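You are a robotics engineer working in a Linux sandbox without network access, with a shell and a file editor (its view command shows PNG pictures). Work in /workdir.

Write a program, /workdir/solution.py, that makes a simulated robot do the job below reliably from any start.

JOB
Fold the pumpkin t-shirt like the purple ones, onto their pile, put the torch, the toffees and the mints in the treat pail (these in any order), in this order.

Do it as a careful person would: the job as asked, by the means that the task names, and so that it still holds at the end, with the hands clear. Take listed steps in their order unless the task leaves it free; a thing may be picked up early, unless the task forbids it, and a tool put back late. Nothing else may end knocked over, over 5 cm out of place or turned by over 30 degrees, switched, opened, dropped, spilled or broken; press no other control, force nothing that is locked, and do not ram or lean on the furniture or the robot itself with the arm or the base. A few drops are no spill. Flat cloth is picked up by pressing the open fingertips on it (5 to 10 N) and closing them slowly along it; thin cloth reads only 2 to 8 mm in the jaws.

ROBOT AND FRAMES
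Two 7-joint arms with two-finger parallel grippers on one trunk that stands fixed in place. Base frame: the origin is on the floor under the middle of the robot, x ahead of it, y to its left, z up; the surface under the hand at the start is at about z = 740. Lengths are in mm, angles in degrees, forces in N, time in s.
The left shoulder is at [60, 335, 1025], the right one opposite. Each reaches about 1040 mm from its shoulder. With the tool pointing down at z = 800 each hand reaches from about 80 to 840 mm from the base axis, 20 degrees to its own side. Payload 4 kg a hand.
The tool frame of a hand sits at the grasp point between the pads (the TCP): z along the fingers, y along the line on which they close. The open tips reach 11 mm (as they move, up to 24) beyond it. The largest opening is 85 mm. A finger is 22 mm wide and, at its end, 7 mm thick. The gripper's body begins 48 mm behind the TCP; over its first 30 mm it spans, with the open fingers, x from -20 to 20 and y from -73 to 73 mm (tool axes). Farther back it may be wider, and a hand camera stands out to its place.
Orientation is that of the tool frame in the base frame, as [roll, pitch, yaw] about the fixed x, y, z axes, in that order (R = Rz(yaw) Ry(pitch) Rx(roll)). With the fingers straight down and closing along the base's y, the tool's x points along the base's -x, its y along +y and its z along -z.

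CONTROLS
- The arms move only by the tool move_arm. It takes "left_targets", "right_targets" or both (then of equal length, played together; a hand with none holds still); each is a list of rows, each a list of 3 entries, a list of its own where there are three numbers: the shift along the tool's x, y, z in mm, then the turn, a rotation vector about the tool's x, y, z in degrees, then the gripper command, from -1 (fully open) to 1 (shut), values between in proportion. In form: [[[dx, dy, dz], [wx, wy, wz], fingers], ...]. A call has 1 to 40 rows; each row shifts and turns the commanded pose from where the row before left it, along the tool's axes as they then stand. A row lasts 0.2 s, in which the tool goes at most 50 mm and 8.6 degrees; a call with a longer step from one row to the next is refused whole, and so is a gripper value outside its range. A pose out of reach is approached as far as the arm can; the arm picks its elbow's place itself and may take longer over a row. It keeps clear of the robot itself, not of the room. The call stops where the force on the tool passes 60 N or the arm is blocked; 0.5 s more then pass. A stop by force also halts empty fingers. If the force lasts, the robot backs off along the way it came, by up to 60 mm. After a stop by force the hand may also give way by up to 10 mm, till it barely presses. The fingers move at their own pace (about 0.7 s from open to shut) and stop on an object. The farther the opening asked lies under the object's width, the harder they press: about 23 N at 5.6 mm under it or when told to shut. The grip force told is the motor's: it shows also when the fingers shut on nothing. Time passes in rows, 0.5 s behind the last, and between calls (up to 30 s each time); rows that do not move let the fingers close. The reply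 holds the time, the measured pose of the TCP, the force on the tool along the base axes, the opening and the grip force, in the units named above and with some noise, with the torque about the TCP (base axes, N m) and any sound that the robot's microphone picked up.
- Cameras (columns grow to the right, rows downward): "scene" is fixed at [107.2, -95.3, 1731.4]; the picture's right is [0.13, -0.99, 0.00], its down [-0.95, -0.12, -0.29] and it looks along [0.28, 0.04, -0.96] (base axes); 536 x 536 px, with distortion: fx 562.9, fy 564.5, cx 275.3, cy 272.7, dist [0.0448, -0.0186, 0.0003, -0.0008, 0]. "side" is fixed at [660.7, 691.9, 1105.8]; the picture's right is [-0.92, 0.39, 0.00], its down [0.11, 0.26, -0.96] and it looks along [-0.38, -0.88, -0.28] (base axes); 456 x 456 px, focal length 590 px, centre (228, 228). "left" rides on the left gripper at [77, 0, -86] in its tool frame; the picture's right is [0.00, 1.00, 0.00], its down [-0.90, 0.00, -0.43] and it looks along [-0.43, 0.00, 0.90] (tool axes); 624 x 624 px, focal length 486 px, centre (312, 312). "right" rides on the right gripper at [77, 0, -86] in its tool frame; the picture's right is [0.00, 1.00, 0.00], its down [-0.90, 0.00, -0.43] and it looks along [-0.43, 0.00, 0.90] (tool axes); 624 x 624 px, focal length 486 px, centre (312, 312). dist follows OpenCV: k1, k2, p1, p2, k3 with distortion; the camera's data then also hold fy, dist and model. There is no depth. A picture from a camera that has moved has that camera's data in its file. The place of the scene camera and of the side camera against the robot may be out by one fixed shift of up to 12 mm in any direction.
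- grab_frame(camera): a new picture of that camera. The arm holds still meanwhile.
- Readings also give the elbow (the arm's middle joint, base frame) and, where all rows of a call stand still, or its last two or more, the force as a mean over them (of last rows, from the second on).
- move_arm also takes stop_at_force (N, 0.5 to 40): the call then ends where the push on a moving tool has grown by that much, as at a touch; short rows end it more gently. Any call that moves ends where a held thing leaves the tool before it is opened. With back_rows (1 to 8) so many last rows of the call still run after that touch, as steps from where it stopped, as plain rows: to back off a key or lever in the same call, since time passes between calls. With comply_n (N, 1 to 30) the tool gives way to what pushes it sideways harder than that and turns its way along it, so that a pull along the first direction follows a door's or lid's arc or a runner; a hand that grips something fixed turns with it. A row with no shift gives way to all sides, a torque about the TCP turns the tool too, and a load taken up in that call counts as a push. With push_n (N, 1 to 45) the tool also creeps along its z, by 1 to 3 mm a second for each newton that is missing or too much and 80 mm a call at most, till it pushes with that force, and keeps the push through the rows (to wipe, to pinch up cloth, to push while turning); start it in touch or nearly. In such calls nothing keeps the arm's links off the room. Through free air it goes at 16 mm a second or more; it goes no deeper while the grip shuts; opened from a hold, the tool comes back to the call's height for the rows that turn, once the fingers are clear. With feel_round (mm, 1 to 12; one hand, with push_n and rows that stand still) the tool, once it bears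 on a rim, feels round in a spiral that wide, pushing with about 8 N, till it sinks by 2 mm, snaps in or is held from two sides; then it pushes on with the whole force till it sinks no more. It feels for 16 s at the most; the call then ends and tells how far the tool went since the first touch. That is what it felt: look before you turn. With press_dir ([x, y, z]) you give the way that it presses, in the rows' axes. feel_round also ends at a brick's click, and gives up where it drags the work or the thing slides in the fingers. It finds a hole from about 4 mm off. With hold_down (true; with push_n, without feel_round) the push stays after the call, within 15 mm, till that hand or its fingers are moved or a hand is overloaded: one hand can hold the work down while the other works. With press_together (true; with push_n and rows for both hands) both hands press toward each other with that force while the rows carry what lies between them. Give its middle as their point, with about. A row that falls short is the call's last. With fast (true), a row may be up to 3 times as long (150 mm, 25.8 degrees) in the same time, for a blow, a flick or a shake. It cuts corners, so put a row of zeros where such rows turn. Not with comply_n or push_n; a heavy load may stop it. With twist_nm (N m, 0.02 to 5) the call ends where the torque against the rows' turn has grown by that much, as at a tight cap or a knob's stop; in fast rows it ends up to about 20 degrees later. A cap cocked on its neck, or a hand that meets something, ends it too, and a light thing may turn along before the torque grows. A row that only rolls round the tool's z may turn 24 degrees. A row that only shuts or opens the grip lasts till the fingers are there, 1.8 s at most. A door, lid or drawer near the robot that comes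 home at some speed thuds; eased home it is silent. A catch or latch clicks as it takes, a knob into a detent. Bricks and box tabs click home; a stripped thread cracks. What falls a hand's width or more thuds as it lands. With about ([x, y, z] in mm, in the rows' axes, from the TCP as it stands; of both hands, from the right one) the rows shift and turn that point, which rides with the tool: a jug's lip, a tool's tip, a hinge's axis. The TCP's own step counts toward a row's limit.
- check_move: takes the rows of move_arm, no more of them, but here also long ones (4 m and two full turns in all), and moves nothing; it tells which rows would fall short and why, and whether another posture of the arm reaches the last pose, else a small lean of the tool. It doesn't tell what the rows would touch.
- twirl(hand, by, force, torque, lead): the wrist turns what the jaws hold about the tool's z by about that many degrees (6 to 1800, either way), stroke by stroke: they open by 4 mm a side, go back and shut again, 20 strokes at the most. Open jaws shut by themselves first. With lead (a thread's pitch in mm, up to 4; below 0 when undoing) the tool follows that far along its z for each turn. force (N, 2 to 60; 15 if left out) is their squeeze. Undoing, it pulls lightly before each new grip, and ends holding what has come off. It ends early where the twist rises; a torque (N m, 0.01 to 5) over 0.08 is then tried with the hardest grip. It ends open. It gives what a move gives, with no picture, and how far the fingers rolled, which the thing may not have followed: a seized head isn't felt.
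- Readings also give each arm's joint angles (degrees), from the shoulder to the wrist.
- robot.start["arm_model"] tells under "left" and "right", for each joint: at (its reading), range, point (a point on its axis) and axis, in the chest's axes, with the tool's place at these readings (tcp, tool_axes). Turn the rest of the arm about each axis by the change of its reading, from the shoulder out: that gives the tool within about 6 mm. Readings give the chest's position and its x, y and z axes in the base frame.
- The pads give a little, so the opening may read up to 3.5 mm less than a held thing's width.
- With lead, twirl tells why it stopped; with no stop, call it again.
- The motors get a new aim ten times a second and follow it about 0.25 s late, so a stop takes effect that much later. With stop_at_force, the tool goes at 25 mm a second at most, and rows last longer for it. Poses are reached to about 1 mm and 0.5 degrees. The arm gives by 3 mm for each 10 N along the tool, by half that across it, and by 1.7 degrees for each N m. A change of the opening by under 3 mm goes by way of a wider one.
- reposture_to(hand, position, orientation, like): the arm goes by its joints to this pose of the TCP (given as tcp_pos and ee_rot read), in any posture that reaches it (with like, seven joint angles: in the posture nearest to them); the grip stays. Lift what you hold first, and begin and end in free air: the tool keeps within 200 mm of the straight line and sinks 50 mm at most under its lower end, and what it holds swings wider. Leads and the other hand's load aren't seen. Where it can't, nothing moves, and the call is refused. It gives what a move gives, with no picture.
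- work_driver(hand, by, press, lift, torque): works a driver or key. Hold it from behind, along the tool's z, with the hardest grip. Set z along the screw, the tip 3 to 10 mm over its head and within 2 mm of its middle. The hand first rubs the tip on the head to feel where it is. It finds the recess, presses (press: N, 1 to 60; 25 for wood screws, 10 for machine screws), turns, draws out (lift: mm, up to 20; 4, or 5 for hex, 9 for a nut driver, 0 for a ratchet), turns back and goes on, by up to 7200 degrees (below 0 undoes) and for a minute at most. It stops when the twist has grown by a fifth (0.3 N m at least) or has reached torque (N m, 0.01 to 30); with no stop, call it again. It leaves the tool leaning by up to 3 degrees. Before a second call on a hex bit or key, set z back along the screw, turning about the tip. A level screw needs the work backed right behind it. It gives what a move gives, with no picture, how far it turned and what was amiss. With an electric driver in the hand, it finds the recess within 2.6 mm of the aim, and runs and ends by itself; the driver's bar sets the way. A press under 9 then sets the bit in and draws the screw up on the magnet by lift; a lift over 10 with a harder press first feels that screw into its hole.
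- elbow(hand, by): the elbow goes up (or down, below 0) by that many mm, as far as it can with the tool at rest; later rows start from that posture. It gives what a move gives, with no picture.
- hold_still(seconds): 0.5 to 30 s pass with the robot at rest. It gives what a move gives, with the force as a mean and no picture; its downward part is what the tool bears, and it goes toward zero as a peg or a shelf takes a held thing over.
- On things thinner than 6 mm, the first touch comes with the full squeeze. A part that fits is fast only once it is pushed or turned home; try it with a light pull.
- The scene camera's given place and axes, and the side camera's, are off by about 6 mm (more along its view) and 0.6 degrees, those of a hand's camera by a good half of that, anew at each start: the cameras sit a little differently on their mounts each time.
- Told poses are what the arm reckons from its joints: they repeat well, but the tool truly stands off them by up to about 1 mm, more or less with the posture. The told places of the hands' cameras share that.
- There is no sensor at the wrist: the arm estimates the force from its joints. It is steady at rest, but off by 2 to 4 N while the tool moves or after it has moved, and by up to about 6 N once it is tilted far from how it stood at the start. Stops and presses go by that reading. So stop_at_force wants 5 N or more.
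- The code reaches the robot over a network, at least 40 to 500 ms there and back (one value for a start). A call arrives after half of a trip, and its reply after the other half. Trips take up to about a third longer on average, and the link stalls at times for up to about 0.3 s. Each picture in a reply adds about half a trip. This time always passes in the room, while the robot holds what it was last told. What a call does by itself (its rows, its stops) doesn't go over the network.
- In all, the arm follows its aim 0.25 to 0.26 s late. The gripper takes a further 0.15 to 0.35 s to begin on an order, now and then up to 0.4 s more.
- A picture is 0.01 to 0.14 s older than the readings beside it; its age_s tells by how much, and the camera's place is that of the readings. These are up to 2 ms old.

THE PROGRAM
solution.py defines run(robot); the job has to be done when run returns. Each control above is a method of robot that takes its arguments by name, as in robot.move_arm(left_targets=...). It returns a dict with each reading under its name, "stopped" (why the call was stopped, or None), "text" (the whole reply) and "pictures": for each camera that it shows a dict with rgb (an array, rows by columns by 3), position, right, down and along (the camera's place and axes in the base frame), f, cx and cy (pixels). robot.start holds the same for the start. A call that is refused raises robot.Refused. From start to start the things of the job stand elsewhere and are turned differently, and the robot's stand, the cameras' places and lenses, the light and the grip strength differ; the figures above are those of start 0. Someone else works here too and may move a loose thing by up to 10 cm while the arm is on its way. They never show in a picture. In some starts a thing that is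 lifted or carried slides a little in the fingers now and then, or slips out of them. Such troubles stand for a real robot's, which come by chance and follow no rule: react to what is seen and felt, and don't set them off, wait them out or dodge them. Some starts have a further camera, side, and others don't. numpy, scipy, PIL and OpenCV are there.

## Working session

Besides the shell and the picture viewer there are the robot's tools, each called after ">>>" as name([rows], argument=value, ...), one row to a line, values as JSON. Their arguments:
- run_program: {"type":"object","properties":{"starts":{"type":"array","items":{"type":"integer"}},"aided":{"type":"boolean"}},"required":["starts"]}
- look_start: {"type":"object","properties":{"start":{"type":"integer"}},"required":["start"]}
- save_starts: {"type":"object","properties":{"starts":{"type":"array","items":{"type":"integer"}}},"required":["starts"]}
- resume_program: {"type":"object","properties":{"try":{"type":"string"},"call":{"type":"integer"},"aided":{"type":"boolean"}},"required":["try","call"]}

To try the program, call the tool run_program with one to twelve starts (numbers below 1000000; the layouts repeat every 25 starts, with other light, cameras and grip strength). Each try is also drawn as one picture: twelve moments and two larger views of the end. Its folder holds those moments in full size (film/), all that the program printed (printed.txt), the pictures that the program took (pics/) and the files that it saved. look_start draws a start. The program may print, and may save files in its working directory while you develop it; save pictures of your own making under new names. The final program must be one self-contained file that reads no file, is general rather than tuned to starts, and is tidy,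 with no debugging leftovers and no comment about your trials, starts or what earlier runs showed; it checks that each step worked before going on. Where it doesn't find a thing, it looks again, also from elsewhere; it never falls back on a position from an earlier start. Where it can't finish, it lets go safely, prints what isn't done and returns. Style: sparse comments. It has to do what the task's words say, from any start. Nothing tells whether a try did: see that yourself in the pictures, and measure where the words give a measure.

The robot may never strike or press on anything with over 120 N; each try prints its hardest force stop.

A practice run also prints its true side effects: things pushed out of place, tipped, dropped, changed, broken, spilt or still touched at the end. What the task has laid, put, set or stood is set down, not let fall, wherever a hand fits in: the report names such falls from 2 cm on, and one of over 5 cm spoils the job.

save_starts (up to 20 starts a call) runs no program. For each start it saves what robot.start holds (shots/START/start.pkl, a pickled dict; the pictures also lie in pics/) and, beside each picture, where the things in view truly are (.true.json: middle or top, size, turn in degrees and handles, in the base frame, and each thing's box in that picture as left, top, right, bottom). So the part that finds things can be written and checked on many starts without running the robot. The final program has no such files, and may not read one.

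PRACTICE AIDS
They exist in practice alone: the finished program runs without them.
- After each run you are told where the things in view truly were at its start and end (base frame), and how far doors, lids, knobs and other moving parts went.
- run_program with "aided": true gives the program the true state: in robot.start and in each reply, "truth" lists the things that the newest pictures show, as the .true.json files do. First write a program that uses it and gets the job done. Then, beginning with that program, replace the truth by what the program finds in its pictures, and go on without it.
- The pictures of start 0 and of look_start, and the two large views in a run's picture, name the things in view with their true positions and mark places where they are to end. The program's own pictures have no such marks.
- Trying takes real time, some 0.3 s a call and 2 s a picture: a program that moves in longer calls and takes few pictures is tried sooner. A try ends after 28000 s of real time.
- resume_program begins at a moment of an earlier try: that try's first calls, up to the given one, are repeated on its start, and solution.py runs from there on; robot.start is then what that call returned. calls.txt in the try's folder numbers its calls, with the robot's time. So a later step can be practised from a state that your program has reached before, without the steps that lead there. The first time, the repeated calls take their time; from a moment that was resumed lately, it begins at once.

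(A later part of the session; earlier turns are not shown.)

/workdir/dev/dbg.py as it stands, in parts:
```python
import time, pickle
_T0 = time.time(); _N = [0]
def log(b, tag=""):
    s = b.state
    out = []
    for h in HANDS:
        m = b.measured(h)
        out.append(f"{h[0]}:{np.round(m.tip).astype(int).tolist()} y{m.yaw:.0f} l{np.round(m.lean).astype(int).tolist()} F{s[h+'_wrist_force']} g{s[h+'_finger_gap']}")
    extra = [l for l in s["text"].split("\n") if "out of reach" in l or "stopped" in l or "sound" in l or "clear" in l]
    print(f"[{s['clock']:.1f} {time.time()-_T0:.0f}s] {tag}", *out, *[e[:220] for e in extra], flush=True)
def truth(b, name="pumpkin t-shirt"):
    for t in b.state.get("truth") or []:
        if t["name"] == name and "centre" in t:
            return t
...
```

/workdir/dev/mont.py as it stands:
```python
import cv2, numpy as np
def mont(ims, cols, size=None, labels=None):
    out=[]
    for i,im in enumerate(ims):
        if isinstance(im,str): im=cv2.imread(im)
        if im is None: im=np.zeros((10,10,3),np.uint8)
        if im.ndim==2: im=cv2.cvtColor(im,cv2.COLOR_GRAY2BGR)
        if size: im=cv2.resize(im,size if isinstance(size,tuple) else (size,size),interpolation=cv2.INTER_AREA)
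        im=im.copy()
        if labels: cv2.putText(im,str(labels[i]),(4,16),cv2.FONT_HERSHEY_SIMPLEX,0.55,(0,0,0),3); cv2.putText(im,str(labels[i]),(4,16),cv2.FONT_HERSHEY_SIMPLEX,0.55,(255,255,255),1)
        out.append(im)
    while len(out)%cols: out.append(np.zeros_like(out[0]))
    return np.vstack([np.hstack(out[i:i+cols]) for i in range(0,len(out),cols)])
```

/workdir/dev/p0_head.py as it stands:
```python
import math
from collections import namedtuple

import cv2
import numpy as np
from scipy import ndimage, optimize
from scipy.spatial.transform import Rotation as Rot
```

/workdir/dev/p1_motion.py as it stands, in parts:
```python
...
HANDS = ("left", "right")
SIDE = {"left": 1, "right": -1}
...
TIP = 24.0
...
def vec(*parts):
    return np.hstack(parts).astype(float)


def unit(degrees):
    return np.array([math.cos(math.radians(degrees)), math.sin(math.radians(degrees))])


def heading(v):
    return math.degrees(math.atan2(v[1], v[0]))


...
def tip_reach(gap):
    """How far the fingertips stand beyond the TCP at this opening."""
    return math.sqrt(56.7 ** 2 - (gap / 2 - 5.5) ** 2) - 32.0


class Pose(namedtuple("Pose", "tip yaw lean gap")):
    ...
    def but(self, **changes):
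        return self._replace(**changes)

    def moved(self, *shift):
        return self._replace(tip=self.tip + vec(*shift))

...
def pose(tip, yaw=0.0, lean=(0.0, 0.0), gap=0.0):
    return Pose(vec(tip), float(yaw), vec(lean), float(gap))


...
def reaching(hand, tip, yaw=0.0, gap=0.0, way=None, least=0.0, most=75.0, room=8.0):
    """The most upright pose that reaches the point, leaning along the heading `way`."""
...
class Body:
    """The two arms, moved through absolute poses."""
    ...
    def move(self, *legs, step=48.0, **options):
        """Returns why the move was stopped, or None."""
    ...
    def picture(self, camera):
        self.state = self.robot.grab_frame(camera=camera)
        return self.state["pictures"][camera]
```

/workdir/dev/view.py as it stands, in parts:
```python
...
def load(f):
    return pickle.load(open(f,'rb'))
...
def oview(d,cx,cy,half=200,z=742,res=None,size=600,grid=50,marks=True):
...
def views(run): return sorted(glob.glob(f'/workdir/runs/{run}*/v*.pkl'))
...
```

```bash
cd /workdir; ls runs; cat runs/*7_start*/printed.txt; python3 dev/view.py 007 : 375
```

```text
002_start1
004_start23
005_start1
006_start1
007_start20
007_start8
[3.5 4s]  l:[426, 433, 1080] y-0 l[0, 0] F[-2.0, -1.2, 0.0] g85.3 r:[377, -4, 1039] y-0 l[0, 0] F[-3.0, 0.4, 0.6] g85.3
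-3.7985412200658573 {'left': Pose(tip=array([443.00376152, -17.94934288, 741.        ]), yaw=-47.79854122006586, lean=array([ 0., -0.]), gap=0.0), 'right': Pose(tip=array([ 552.27287782, -183.55206092,  741.        ]), yaw=-3.7985412200658573, lean=array([ 0., -0.]), gap=0.0)}
[7.3 8s]  l:[443, -18, 892] y-48 l[0, 0] F[-1.2, 0.8, 0.9] g39.9 r:[552, -184, 891] y-4 l[0, 0] F[-1.5, 2.9, -1.5] g40.3
[12.9 49s]  l:[443, -19, 742] y-48 l[0, 0] F[-1.5, -1.5, 4.0] g3.6 r:[554, -183, 743] y-4 l[0, 0] F[-3.2, 1.4, 7.0] g4.0
[15.7 78s]  l:[596, 100, 1131] y-0 l[35, 0] F[-3.2, -6.8, -1.4] g3.6 r:[597, -320, 1131] y-0 l[35, 0] F[-0.6, 4.6, -0.4] g3.6
   truth [[598, -13, 849], [576, -287, 870], [596, -321, 1114], [597, 101, 1131], [633, -104, 1035]] 0.18 1156.0
[17.4 93s]  l:[594, 114, 1132] y-1 l[35, -1] F[-2.4, -10.2, -2.4] g3.6 r:[596, -335, 1131] y0 l[35, 1] F[-1.1, 8.4, -1.7] g4.0
[18.7 104s]  l:[594, 127, 1130] y-1 l[35, -1] F[-2.6, -17.2, -1.5] g4.4 r:[596, -348, 1129] y1 l[35, 1] F[-2.0, 17.7, 0.2] g4.0
   truth [[601, -13, 874], [581, -277, 883], [595, -344, 1114], [596, 129, 1130], [647, -107, 1069]] 0.21 1154.0
   truth [[601, -13, 874], [582, -277, 883], [595, -344, 1114], [596, 129, 1130], [644, -107, 1068]] 0.21 1154.0
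[24.2 149s]  l:[321, 132, 751] y1 l[1, -1] F[-4.6, -23.7, 1.2] g5.2 r:[316, -358, 752] y-1 l[0, 1] F[0.0, 23.5, -0.5] g4.0
   truth [[552, -17, 742], [527, -297, 743], [316, -352, 745], [323, 134, 749], [392, -117, 758]] 0.57 792.0
[27.7 173s]  l:[321, 122, 751] y-0 l[1, -3] F[-3.2, -0.1, 0.4] g19.9 r:[316, -350, 752] y-1 l[0, 2] F[-2.2, 1.1, -2.1] g19.5 left hand out of reach, approached as far as the arm can: row 1 (row 1: the arm can't take that pose from this posture; short by 0.0 mm and 4.0 degrees)
   truth [[529, -27, 742], [534, -322, 742], [315, -349, 745], [327, 48, 746], [401, -160, 746]] 0.59 777.0
   truth [[529, -27, 742], [534, -322, 742], [315, -349, 745], [327, 48, 746], [401, -160, 746]] 0.59 777.0
   truth [[529, -27, 742], [534, -322, 742], [315, -349, 745], [327, 48, 746], [401, -160, 746]] 0.59 777.0
[3.5 5s]  l:[439, 321, 1088] y-0 l[0, 0] F[-0.8, 0.3, 0.0] g85.1 r:[374, -37, 996] y-0 l[0, 0] F[-1.8, -0.7, -1.1] g85.1
12.7464643193222 {'left': Pose(tip=array([435.57084407, -45.00454664, 741.        ]), yaw=-31.2535356806778, lean=array([ 0., -0.]), gap=0.0), 'right': Pose(tip=array([ 587.47424162, -172.63431517,  741.        ]), yaw=12.7464643193222, lean=array([0., 0.]), gap=0.0)}
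[6.4 9s]  l:[436, -5, 913] y-28 l[0, 0] F[-3.2, -1.5, 2.4] g40.3 r:[587, -173, 890] y13 l[0, 0] F[0.0, 0.1, 0.6] g39.5 left hand out of reach, approached as far as the arm can: row 9 (row 9: the arm would meet the other arm; short by 46.0 mm and 3.0 degrees)
[11.1 14s]  l:[436, -20, 863] y-29 l[0, 0] F[-1.4, -0.5, 1.1] g40.3 r:[588, -172, 825] y13 l[0, 0] F[-0.9, -0.1, -0.6] g39.5 left hand out of reach, approached as far as the arm can: row 2 (row 2: the arm would meet the other arm; short by 33.0 mm and 1.0 degrees)
[13.8 18s]  l:[612, 90, 1131] y-0 l[35, 0] F[-2.5, -0.2, 1.4] g0.0 r:[612, -331, 1130] y0 l[35, 0] F[-1.5, 0.5, 1.0] g0.0
   truth [[464, -145, 743], [504, -135, 741], [574, -169, 741], [444, -36, 741], [547, -87, 747]] 0.21 858.0
[15.9 23s]  l:[613, 109, 1130] y-0 l[35, 0] F[-4.3, 0.7, 1.5] g0.0 r:[612, -350, 1130] y0 l[35, 0] F[-1.0, 1.0, 0.0] g0.0
[17.5 25s]  l:[613, 125, 1130] y-0 l[35, 0] F[-3.1, 0.9, 1.1] g0.0 r:[613, -365, 1130] y0 l[35, 0] F[-0.8, 0.4, 2.1] g0.0
   truth [[464, -145, 743], [504, -135, 741], [574, -169, 741], [444, -36, 741], [547, -87, 747]] 0.21 858.0
   truth [[464, -145, 743], [504, -135, 741], [574, -169, 741], [444, -36, 741], [547, -87, 747]] 0.21 858.0
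[23.4 36s]  l:[386, 124, 782] y0 l[10, 0] F[-0.2, -0.7, -0.6] g0.0 r:[386, -367, 783] y0 l[10, 0] F[-1.6, -1.9, 7.3] g0.8 stopped in row 19 (right hand): the force on the tool passed its limit at 60 N (the readings are from after the stop); the commanded pose is now the measured one
   truth [[464, -145, 743], [504, -135, 741], [574, -169, 741], [444, -36, 741], [547, -87, 747]] 0.21 858.0
[29.0 45s]  l:[302, 450, 999] y-0 l[0, 0] F[-0.7, -0.3, 1.6] g85.1 r:[512, -121, 1151] y-0 l[26, 0] F[-1.2, 0.3, 0.3] g85.1
   truth [[464, -145, 743], [504, -135, 741], [574, -169, 741], [444, -36, 741], [547, -87, 747]] 0.21 858.0
   truth [[464, -145, 743], [504, -135, 741], [574, -169, 741], [444, -36, 741], [547, -87, 747]] 0.21 858.0
   truth [[464, -145, 743], [504, -135, 741], [574, -169, 741], [444, -36, 741], [547, -87, 747]] 0.21 858.0
```

View /workdir/viz/m.png

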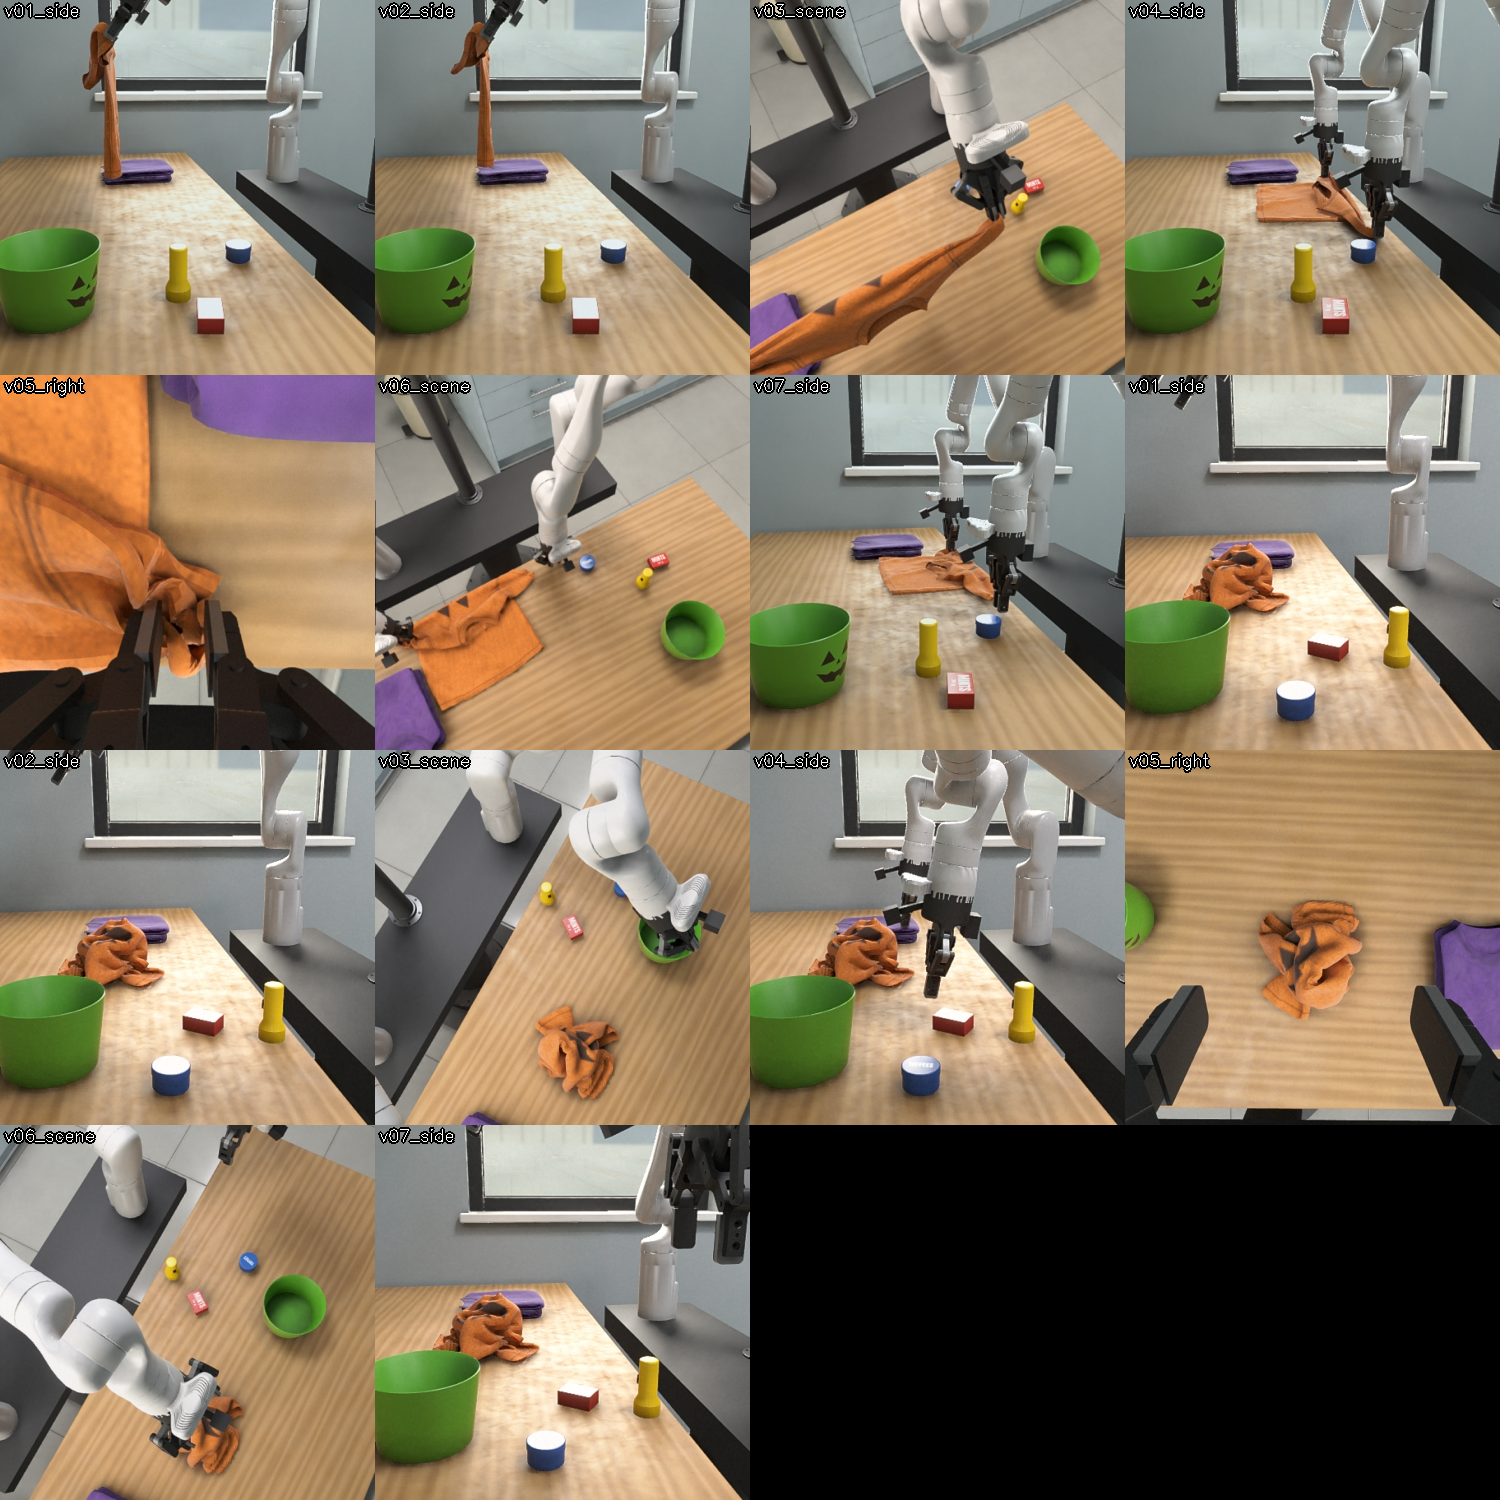

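```bash
cd /workdir; ls -l --time-style=full-iso runs/007_start20 runs/007_start8 | awk '{print $7,$9}' | grep -E "v01|v07|printed|film.png|solution"; python3 -c "
import sys; sys.path.insert(0,'dev')
from view import *
for f in views('007_start20')[::2]:
    s=load(f)['s']; print(s['left_joint angles'],s['left_elbow'],s['right_joint angles'],s['right_elbow'])
d=load(views('007_start20')[5])
print([t for t in d['s']['truth'] if 'folded' in t['name']])
cv2.imwrite('viz/m.png',oview(d,450,-120,300,size=700))
"; cat runs/007_start20/calls.txt | tr '\n' ';'
```

```text
00:00:00.000000000 film.png
10:30:55.835422340 printed.txt
10:27:53.115707222 solution.py
10:29:15.517303349 v01_side.pkl
10:30:55.835422340 v07_side.pkl
00:00:00.000000000 film.png
10:28:45.077815671 printed.txt
10:27:53.919387988 solution.py
10:28:15.110384605 v01_side.pkl
10:28:45.077815671 v07_side.pkl
1 3.5 s move_arm;2 7.3 s move_arm;3 12.9 s move_arm;4 15.7 s move_arm;5 15.9 s grab_frame;6 17.4 s move_arm;7 18.7 s move_arm;8 18.9 s grab_frame;9 19.2 s grab_frame;10 24.2 s move_arm;11 24.4 s grab_frame;12 27.7 s move_arm;13 27.9 s grab_frame;14 28.2 s grab_frame;15 28.5 s grab_frame;Traceback (most recent call last):
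  File "<string>", line 5, in <module>
    s=load(f)['s']; print(s['left_joint angles'],s['left_elbow'],s['right_joint angles'],s['right_elbow'])
                          ~^^^^^^^^^^^^^^^^^^^^^
KeyError: 'left_joint angles'
```

View /workdir/viz/m.png

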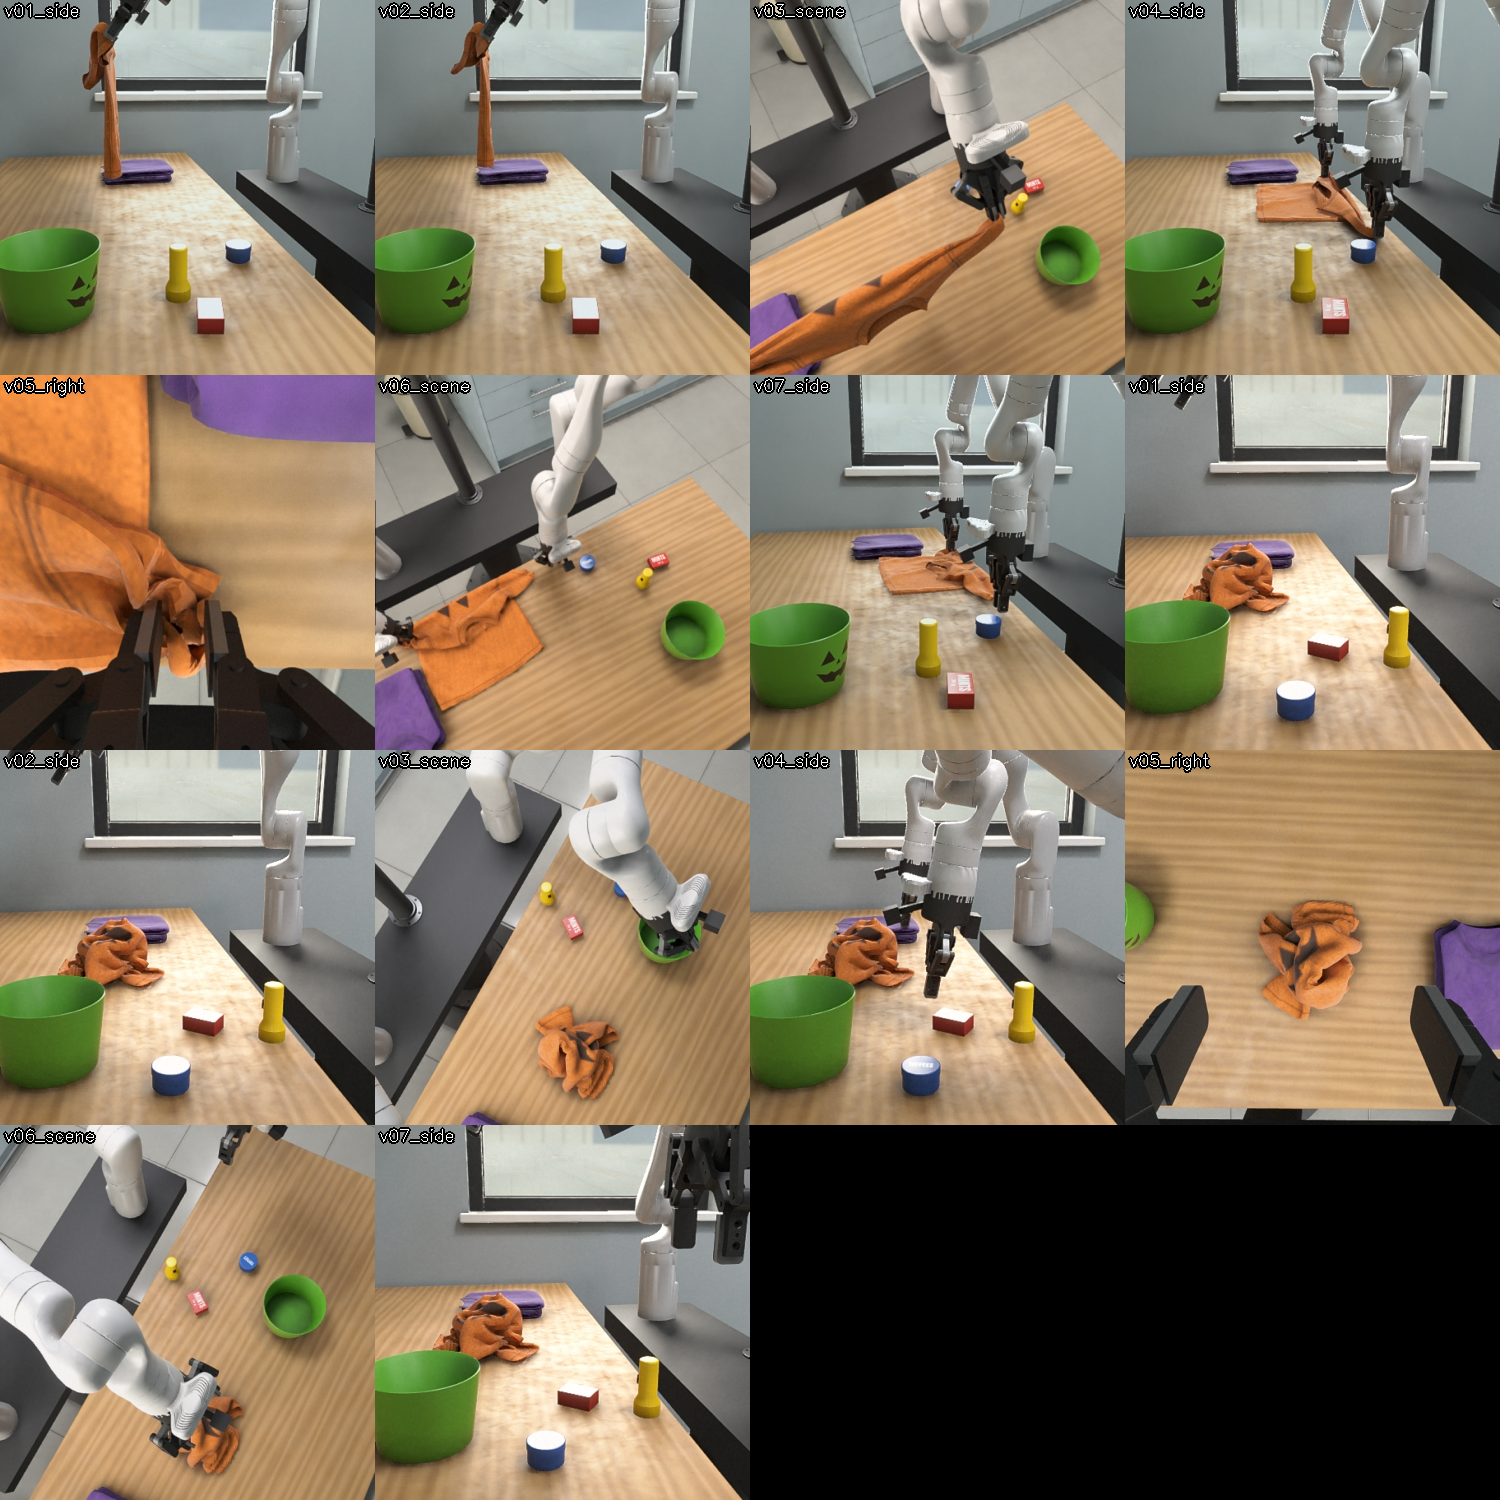

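```bash
cd /workdir; python3 -c "
import sys; sys.path.insert(0,'dev')
from view import *
d=load(views('007_start20')[5])
print(list(d['s'])); print(d['s']['text'])
print([t for t in d['s']['truth'] if 'folded' in t['name']])
"
sed -i 's/        self.state = self.robot.grab_frame(camera=camera)/        self.state = {**self.state, **self.robot.grab_frame(camera=camera)}/' dev/p1_motion.py
python3 - <<'E'
s=open('/workdir/dev/dbg.py').read()
s=s.replace('''g{s[h+'_finger_gap']}")''','''g{s[h+'_finger_gap']}" + (f" j{np.round(s[h+'_joint angles']).astype(int).tolist()}".replace(", ", ",") if JOINTS else ""))''').replace('_T0 = time','JOINTS = False\n_T0 = time')
open('/workdir/dev/dbg.py','w').write(s)
E
cat > dev/ecommon.py <<'E'
def pinch(b, at, opening=40.0, press=2.0, hover=50):
    over = {h: p.but(gap=opening).moved(0, 0, hover) for h, p in at.items()}
    near = {h: p.but(gap=opening).moved(0, 0, 8) for h, p in at.items()}
    g = lambda gap: {h: p.but(gap=gap).moved(0, 0, -press + tip_reach(gap) - TIP) for h, p in at.items()}
    return b.move(over, near, {**g(opening), "rows": 2}, g(opening), {**g(0), "rows": 4}, {**g(0), "rows": 2})
def release(b, hands=HANDS, gap=30.0, up=70):
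    return b.move({**{h: b.aim[h].but(gap=gap) for h in hands}, "rows": 3}, {h: b.aim[h].but(gap=gap).moved(0, 0, up) for h in hands})
def overview(b, x, y, z=1120):
    b.move({"left": pose((400, 450, 950), 0, (10, 0), 85), "right": pose((x + 40, y, z), 0, (26, 0), 85)})
    b.picture("right")
E
cat > dev/e4.py <<'E'
JOINTS = True
def run(robot):
    b = Body(robot)
    log(b)
    b.move({h: b.aim[h].but(gap=40.0).moved(60, 0, 100) for h in HANDS})
    at = {"left": pose((520, -35, 741), 0), "right": pose((525, -314, 741), 0)}
    pinch(b, at)
    yc = -130
    def both(x, z, lean, half=135):
        return {h: pose((x, yc + SIDE[h] * half, z), 0, (lean, 0)) for h in HANDS}
    b.move({h: b.aim[h].moved(-20, 0, 80) for h in HANDS}, both(470, 1160, 40))
    b.picture("side"); b.picture("scene")
    b.move(both(350+30, 1140, 30), both(370+30, 1060, 30), both(690, 790, 20), both(730, 748, 20), step=40)
    release(b)
    overview(b, 530, yc)
    b.picture("side")
E
cat dev/p0_head.py dev/p1_motion.py dev/dbg.py dev/ecommon.py dev/e4.py > solution.py
```

```text
['stopped', 'text', 'taken', 'truth']
taken
[{'name': 'folded t-shirt', 'centre': [505.0, -435.0, 771.0], 'size': [189.0, 229.0, 21.0], 'yaw': -89.0, 'tilt': 0, 'foot_top_z': [761.0, 782.0]}, {'name': 'folded t-shirt', 'centre': [515.0, -431.0, 750.0], 'size': [189.0, 229.0, 21.0], 'yaw': -91.0, 'tilt': 0, 'foot_top_z': [738.0, 762.0]}]
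```

>>> resume_program(try="007_start20", call=12, aided=true)

```text
start 20: the program ran to its end; ended at 60 s after 10 calls; force stops 0; side effects: none; picture: runs/008_start20/film.png
truly, at the start (base frame, mm): pumpkin t-shirt middle [486.0, -110.0, 775.0], its own corners (two of the hem, then the upper outer ends) [[442.0, -121.0, 743.0], [483.0, -123.0, 741.0], [541.0, -176.0, 741.0], [454.0, -11.0, 741.0]], the middle of its top edge [537.0, -89.0, 746.0], 20% lying open; torch middle [511.0, 321.0, 782.0], turned 6.0 degrees; treat pail top [701.0, 324.0, 744.0], turned -126.0 degrees; toffees middle [376.0, 207.0, 755.0], turned -98.0 degrees; mints middle [481.0, 400.0, 752.0], turned 78.0 degrees; treat pail middle [701.0, 324.0, 790.0], turned -126.0 degrees
truly, at the end (base frame, mm): pumpkin t-shirt middle [523.0, -130.0, 748.0], its own corners (two of the hem, then the upper outer ends) [[738.0, 26.0, 742.0], [740.0, -269.0, 742.0], [395.0, -324.0, 749.0], [406.0, 58.0, 744.0]], the middle of its top edge [456.0, -121.0, 742.0], 76% lying open; torch middle [511.0, 321.0, 782.0], turned 6.0 degrees; treat pail top [701.0, 324.0, 744.0], turned -126.0 degrees; toffees middle [376.0, 207.0, 755.0], turned -98.0 degrees; mints middle [481.0, 400.0, 752.0], turned 78.0 degrees; treat pail middle [701.0, 324.0, 790.0], turned -126.0 degrees
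[27.7 158s]  l:[321, 122, 751] y-0 l[1, -3] F[-3.2, -0.1, 0.4] g19.9 j[7,40,-42,128,57,29,-93] r:[316, -350, 752] y-1 l[0, 2] F[-2.2, 1.1, -2.1] g19.5 j[25,34,44,142,-66,27,76] left hand out of reach, approached as far as the arm can: row 1 (row 1: the arm can't take that pose from this posture; short by 0.0 mm and 4.0 degrees)
[30.0 166s]  l:[379, 144, 848] y-0 l[0, -3] F[-2.6, 1.5, -0.3] g39.7 j[-13,35,-60,116,38,49,-67] r:[376, -364, 849] y-1 l[0, -1] F[0.1, -0.7, 0.5] g39.7 j[45,28,69,126,-35,48,45]
[40.8 220s]  l:[521, -38, 742] y-0 l[0, 0] F[-2.9, -4.5, 2.8] g3.1 j[17,63,-46,73,47,62,-68] r:[527, -311, 742] y0 l[0, 0] F[-0.5, 1.9, 7.9] g2.7 j[33,52,51,103,-53,51,43]
[43.9 241s]  l:[472, 4, 1158] y0 l[40, 1] F[-2.6, -3.4, -1.6] g2.7 j[21,15,-51,84,51,76,-78] r:[470, -266, 1160] y-0 l[40, 0] F[-2.2, 2.5, -0.4] g2.7 j[121,29,143,109,-36,59,29]
   truth [[478, 5, 1163], [476, -267, 1165], [429, -329, 848], [476, 39, 814], [466, -118, 766]] 0.17 1180.0
   truth [[478, 5, 1163], [476, -266, 1165], [417, -328, 847], [476, 11, 813], [456, -119, 765]] 0.19 1180.0
[49.2 272s]  l:[731, 9, 746] y0 l[20, 0] F[-3.7, -1.2, 5.3] g2.7 j[15,68,-40,57,59,55,-60] r:[730, -263, 749] y0 l[20, 1] F[-0.8, 0.0, -0.4] g2.7 j[32,61,49,83,-64,43,38]
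[56.4 304s]  l:[729, 8, 814] y0 l[19, 0] F[-1.8, 0.3, 0.5] g30.0 j[15,64,-42,54,56,62,-56] r:[730, -265, 819] y0 l[20, 0] F[-2.4, 2.6, 0.4] g30.0 j[34,56,54,81,-58,50,33]
[59.5 307s]  l:[399, 450, 950] y-0 l[10, 0] F[-2.2, 0.5, -0.1] g85.3 j[-86,25,-84,115,30,55,-11] r:[569, -132, 1122] y0 l[26, 0] F[-2.1, 1.1, 0.1] g85.3 j[79,28,85,80,-30,70,2]
   truth [[738, 26, 742], [740, -269, 742], [395, -324, 749], [406, 58, 744], [456, -121, 742]] 0.76 775.0
   truth [[738, 26, 742], [740, -269, 742], [395, -324, 749], [406, 58, 744], [456, -121, 742]] 0.76 775.0
```

```bash
cd /workdir; python3 dev/view.py 008 : 400; cat runs/008*/calls.txt | tr '\n' ';'
```

```text
1 3.5 s move_arm;2 7.3 s move_arm;3 12.9 s move_arm;4 15.7 s move_arm;5 15.9 s grab_frame;6 17.4 s move_arm;7 18.7 s move_arm;8 18.9 s grab_frame;9 19.2 s grab_frame;10 24.2 s move_arm;11 24.4 s grab_frame;12 27.7 s move_arm;13 30.0 s move_arm;14 40.8 s move_arm;15 43.9 s move_arm;16 44.1 s grab_frame;17 44.5 s grab_frame;18 49.2 s move_arm;19 56.4 s move_arm;20 59.5 s move_arm;21 59.7 s grab_frame;22 60.0 s grab_frame;
```

View /workdir/viz/m.png

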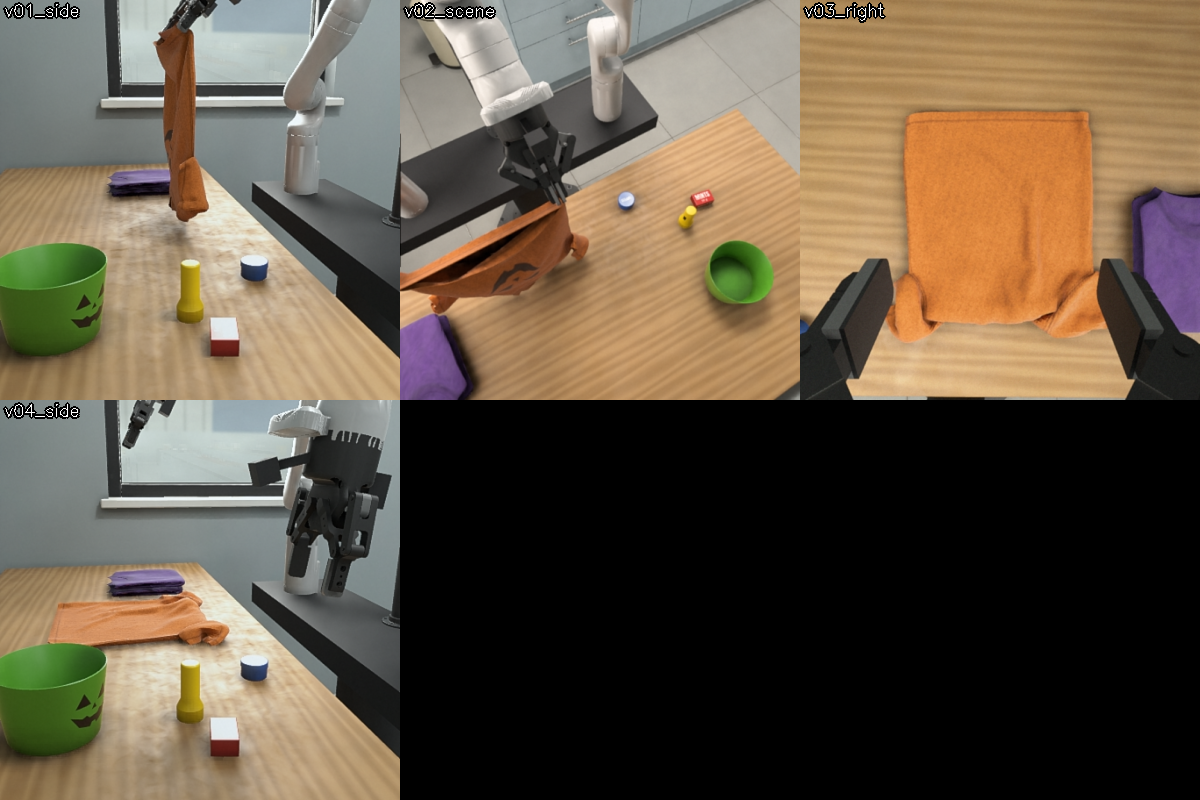

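```bash
cd /workdir; ls -l --time-style=full-iso runs/008_start20 | awk '{print $7,$9}' | grep -E "v01|v04|printed|solution"; python3 -c "
import sys; sys.path.insert(0,'dev')
from view import *
ims=[load(views('008')[2])['pic']['rgb'],load(views('005')[2])['pic']['rgb']]
for i in (11,13,18): ims.append(pickle.load(open(f'shots/{i}/start.pkl','rb'))['pictures']['right']['rgb'])
for i in (11,17,22): ims.append(pickle.load(open(f'shots/{i}/start.pkl','rb'))['pictures']['scene']['rgb'])
out=[]
for im in ims:
    L=np.log(cv2.GaussianBlur(im.astype(np.float32),(0,0),1.0)+4)
    a=L[...,0]-L[...,1]; b=L[...,1]-L[...,2]
    wood=(a>0.1)&(a<0.5)&(b>0.15)&(b<0.8)
    a0,b0=np.median(a[wood]),np.median(b[wood]); print(round(a0,2),round(b0,2),np.percentile(a[a>a0+.17],[10,50,90]).round(2),np.percentile(b[a>a0+.17],[10,50,90]).round(2))
    out.append(cv2.applyColorMap(np.clip((a-a0+0.1)/0.5*255,0,255).astype(np.uint8),cv2.COLORMAP_TURBO))
cv2.imwrite('viz/m.png',mont(out,4,330))
"
```

```text
10:38:22.909997186 printed.txt
10:33:12.577906391 solution.py
10:37:17.407886657 v01_side.pkl
10:38:22.909997186 v04_side.pkl
0.22 0.4 [0.47 0.5  0.53] [0.67 0.74 0.77]
0.25 0.33 [0.46 0.55 0.62] [0.46 0.67 0.74]
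0.28 0.39 [0.48 0.54 0.61] [0.46 0.63 0.75]
0.21 0.38 [0.41 0.47 0.55] [0.45 0.62 0.73]
0.19 0.37 [0.43 0.53 0.68] [0.27 0.61 0.73]
0.24 0.35 [0.47 0.56 0.62] [0.51 0.67 0.77]
0.11 0.3 [0.32 0.39 0.45] [0.3  0.51 0.63]
0.27 0.39 [0.5  0.58 0.65] [0.45 0.66 0.77]
```

View /workdir/viz/m.png

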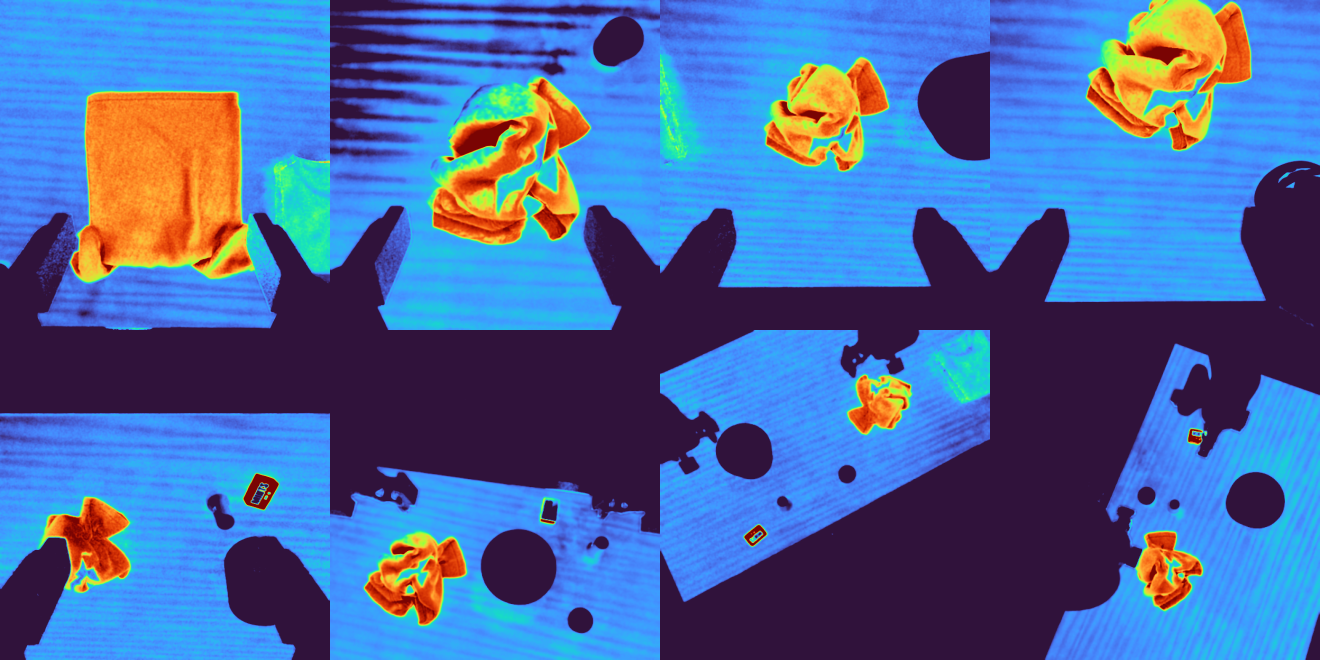

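```bash
cd /workdir; cat > dev/p2_vision.py <<'E'
# ---------------------------------------------------------------- pictures

TABLE = 740.0


def project(pic, points):
    d = np.asarray(points, float) - pic["position"]
    depth = np.maximum(d @ pic["along"], 1e-3)
    x, y = d @ pic["right"] / depth, d @ pic["down"] / depth
    if pic.get("dist") is not None:
        k1, k2, p1, p2, k3 = pic["dist"]
        r2 = np.minimum(x * x + y * y, 1.5)
        gain = 1 + r2 * (k1 + r2 * (k2 + r2 * k3))
        x, y = (x * gain + 2 * p1 * x * y * (r2 < 1.5) + p2 * (r2 + 2 * x * x) * (r2 < 1.5),
                y * gain + 2 * p2 * x * y * (r2 < 1.5) + p1 * (r2 + 2 * y * y) * (r2 < 1.5))
    return np.stack([pic["f"] * x + pic["cx"], pic.get("fy", pic["f"]) * y + pic["cy"]], -1)


def on_level(pic, pixels, z):
    """Where the rays through these pixels meet the level z."""
    pixels = np.asarray(pixels, float).reshape(-1, 1, 2)
    lens = np.array([[pic["f"], 0, pic["cx"]], [0, pic.get("fy", pic["f"]), pic["cy"]], [0, 0, 1]], float)
    dist = pic.get("dist")
    flat = cv2.undistortPoints(pixels, lens, None if dist is None else np.asarray(dist, float))[:, 0]
    rays = flat[:, :1] * pic["right"] + flat[:, 1:] * pic["down"] + pic["along"]
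    return (pic["position"] + rays * ((z - pic["position"][2]) / np.minimum(rays[:, 2:], -1e-3)))[:, :2]


def tidy(mask, size=3):
    return cv2.morphologyEx(mask.astype(np.uint8), cv2.MORPH_OPEN, np.ones((size, size), np.uint8)) > 0


def colours(pic):
    """Masks of the picture by colour, judged against the wood so that the light cancels out."""
    if "masks" in pic:
        return pic["masks"]
    rgb = cv2.GaussianBlur(pic["rgb"].astype(np.float32), (0, 0), 0.8)
    red, green, blue = np.moveaxis(np.log(rgb + 4), -1, 0)
    a, b, lit = red - green, green - blue, rgb.max(-1)
    woody = (a > 0.04) & (a < 0.37) & (b > 0.2) & (b < 0.55) & (lit > 70) & (lit < 250)
    a0, b0 = (np.median(a[woody]), np.median(b[woody])) if woody.mean() > 0.01 else (0.22, 0.37)
    a, b = a - a0, b - b0
    masks = {
        "wood": (a > -0.13) & (a < 0.1) & (b > -0.2) & (b < 0.2) & (lit > 50),
        "shirt": (a + 0.3 * np.clip(b, -0.1, 0.4) > 0.19) & (a > 0.06) & (b > -0.08) & (b > 0.45 * a - 0.22) & (lit > 45),
        "pile": (b < -0.6) & (a > -0.14) & (a < 0.45) & (lit > 35),
        "pail": (a < -0.42) & (b > -0.05) & (lit > 25),
        "torch": (a < 0.03) & (a > -0.32) & (b > 0.36) & (lit > 70),
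        "toffees": (a < -0.33) & (b < -0.58) & (lit > 45),
        "mints": (a > 0.3) & (b < 0.45 * a - 0.32) & (b > -0.62) & (lit > 60),
    }
    pic["masks"] = {name: tidy(m, 2 if name in ("mints", "toffees") else 3) for name, m in masks.items()}
    pic["masks"]["dark"] = lit < 0.55 * np.median(lit[woody]) if woody.any() else lit < 80
    return pic["masks"]


def blobs(mask, least=30):
    """The connected patches of a mask, largest first."""
    count, labels, stats, _ = cv2.connectedComponentsWithStats(mask.astype(np.uint8))
    order = sorted(range(1, count), key=lambda i: -stats[i, cv2.CC_STAT_AREA])
    return [labels == i for i in order[:8] if stats[i, cv2.CC_STAT_AREA] >= least]


def contour(mask):
    found, _ = cv2.findContours(mask.astype(np.uint8), cv2.RETR_EXTERNAL, cv2.CHAIN_APPROX_NONE)
    return max(found, key=cv2.contourArea)[:, 0].astype(float)


def shirt_mask(pic):
    patches = blobs(cv2.morphologyEx(colours(pic)["shirt"].astype(np.uint8), cv2.MORPH_CLOSE, np.ones((5, 5), np.uint8)), 400)
    return ndimage.binary_fill_holes(patches[0]) if patches else None


E
cat > dev/ecommon.py <<'E'
import os, re
START = int(re.search(r"start(\d+)", os.getcwd()).group(1)) if re.search(r"start(\d+)", os.getcwd()) else -1
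def pinch(b, at, opening=40.0, press=2.0, hover=50, slow=1):
    over = {h: p.but(gap=opening).moved(0, 0, hover) for h, p in at.items()}
    near = {h: p.but(gap=opening).moved(0, 0, 8) for h, p in at.items()}
    g = lambda gap: {h: p.but(gap=gap).moved(0, 0, -press + tip_reach(gap) - TIP) for h, p in at.items()}
    return b.move(over, near, {**g(opening), "rows": 2}, {**g(0), "rows": slow}, g(0))
def release(b, hands=HANDS, gap=30.0, up=70):
    return b.move({h: b.aim[h].but(gap=gap) for h in hands}, {h: b.aim[h].but(gap=gap).moved(0, 0, up) for h in hands})
def overview(b, x, y, z=1150):
    b.move({"left": pose((400, 450, 950), 0, (10, 0), 85), "right": pose((x - 30, y, z), 0, (26, 0), 85)})
    pic = b.picture("right")
    m = shirt_mask(pic)
    return on_level(pic, contour(m), 742)
E
cat > dev/e5.py <<'E'
def run(robot):
    V = START // 25
    print("variant", V, os.getcwd())
    b = Body(robot)
    t = truth(b); c = vec(t["centre"][:2]); oc = np.array(t["own_corners"])
    th = heading(oc[3] - oc[2]) - 121.6
    loc = lambda x, y: c + x * unit(th) + y * unit(th + 90)
    b.move({h: b.aim[h].but(yaw=0.0) for h in HANDS})
    at = {"left": reaching("left", vec(loc(-49, 89), 741), th - 44, way=th - 44, least=20)}
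    if V % 2: at["right"] = reaching("right", vec(loc(68, -78), 741), th, way=th)
    else: at["right"] = reaching("right", vec(loc(64, -74), 741), th + 80, way=th + 80, least=15)
    b.move({h: p.moved(0, 0, 150).but(gap=40.0) for h, p in at.items()})
    pinch(b, at, opening=40 if V % 2 else 55)
    yc = -90; x0 = 270
    def both(x, half, z, lean):
        return {h: pose((x, yc + SIDE[h] * half, z), 0, (lean, 0)) for h in HANDS}
    up = {h: b.aim[h].moved(0, 0, 80) for h in HANDS}
    H = 195
    if V < 4:
        b.move(up, both(x0 + 330, H + 10, 1090, 35), both(x0 + 450, H, 1070, 30), both(x0 + 140, H, 780, 10), both(x0 + 110, H, 750, 5), step=45)
    else:
        back = 60 if V < 6 else 100
        b.move(up, both(x0 + 200, H + 10, 1090, 30), both(x0 + 120, H, 1070, 30), both(x0 + 400, H, 840, 20), both(x0 + 400 - back, H, 750, 10), step=45)
    release(b)
    o = overview(b, x0 + 220, yc)
    if V < 4:
        cs = {h: o[np.argmax(o @ vec(1, SIDE[h] * 0.6))] - vec(14, SIDE[h] * 8) for h in HANDS}
        at = {h: reaching(h, vec(cs[h], 741), 0, way=0) for h in HANDS}
        pinch(b, at)
        xh = (cs["left"][0] + cs["right"][0]) / 2; yc = (cs["left"][1] + cs["right"][1]) / 2
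        top = [320, 350, 380, 410][V]
        xl = xh - 280
        b.move(both(xh - 60, 136, 850, 15), both(xl + 60, 136, 740 + 280, 25), both(xl - 30, 136, 740 + top, 30))
        b.picture("side")
        b.move(both(xl + 60, 136, 740 + top - 25, 30), both(xh - 30, 136, 800, 15), both(xh + 20, 136, 748, 15), step=45)
    else:
        cs = {}
        for h in HANDS:
            near = o[abs(o[:, 1] - (yc + SIDE[h] * 135)) < 4]
            cs[h] = near[np.argmax(near[:, 0])] - vec(10, 0)
        at = {h: reaching(h, vec(cs[h], 741), 0, way=0) for h in HANDS}
        pinch(b, at)
        b.move({h: b.aim[h].moved(0, 0, 80) for h in HANDS}, both(x0 + 450, 128, 1160, 40))
        b.picture("side")
        b.move(both(x0 + 400, 128, 1110, 35), both(x0 + 110, 128, 790, 10), both(x0 + 70, 128, 748, 5), step=45)
    release(b)
    overview(b, x0 + 220, yc)
E
cat > dev/mk.sh <<'E'
cd /workdir; cat dev/p0_head.py dev/p1_motion.py dev/p2_vision.py dev/dbg.py dev/ecommon.py dev/$1.py > solution.py; python3 -m py_compile solution.py; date
E
sh dev/mk.sh e5
```

```text
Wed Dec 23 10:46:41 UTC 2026
```

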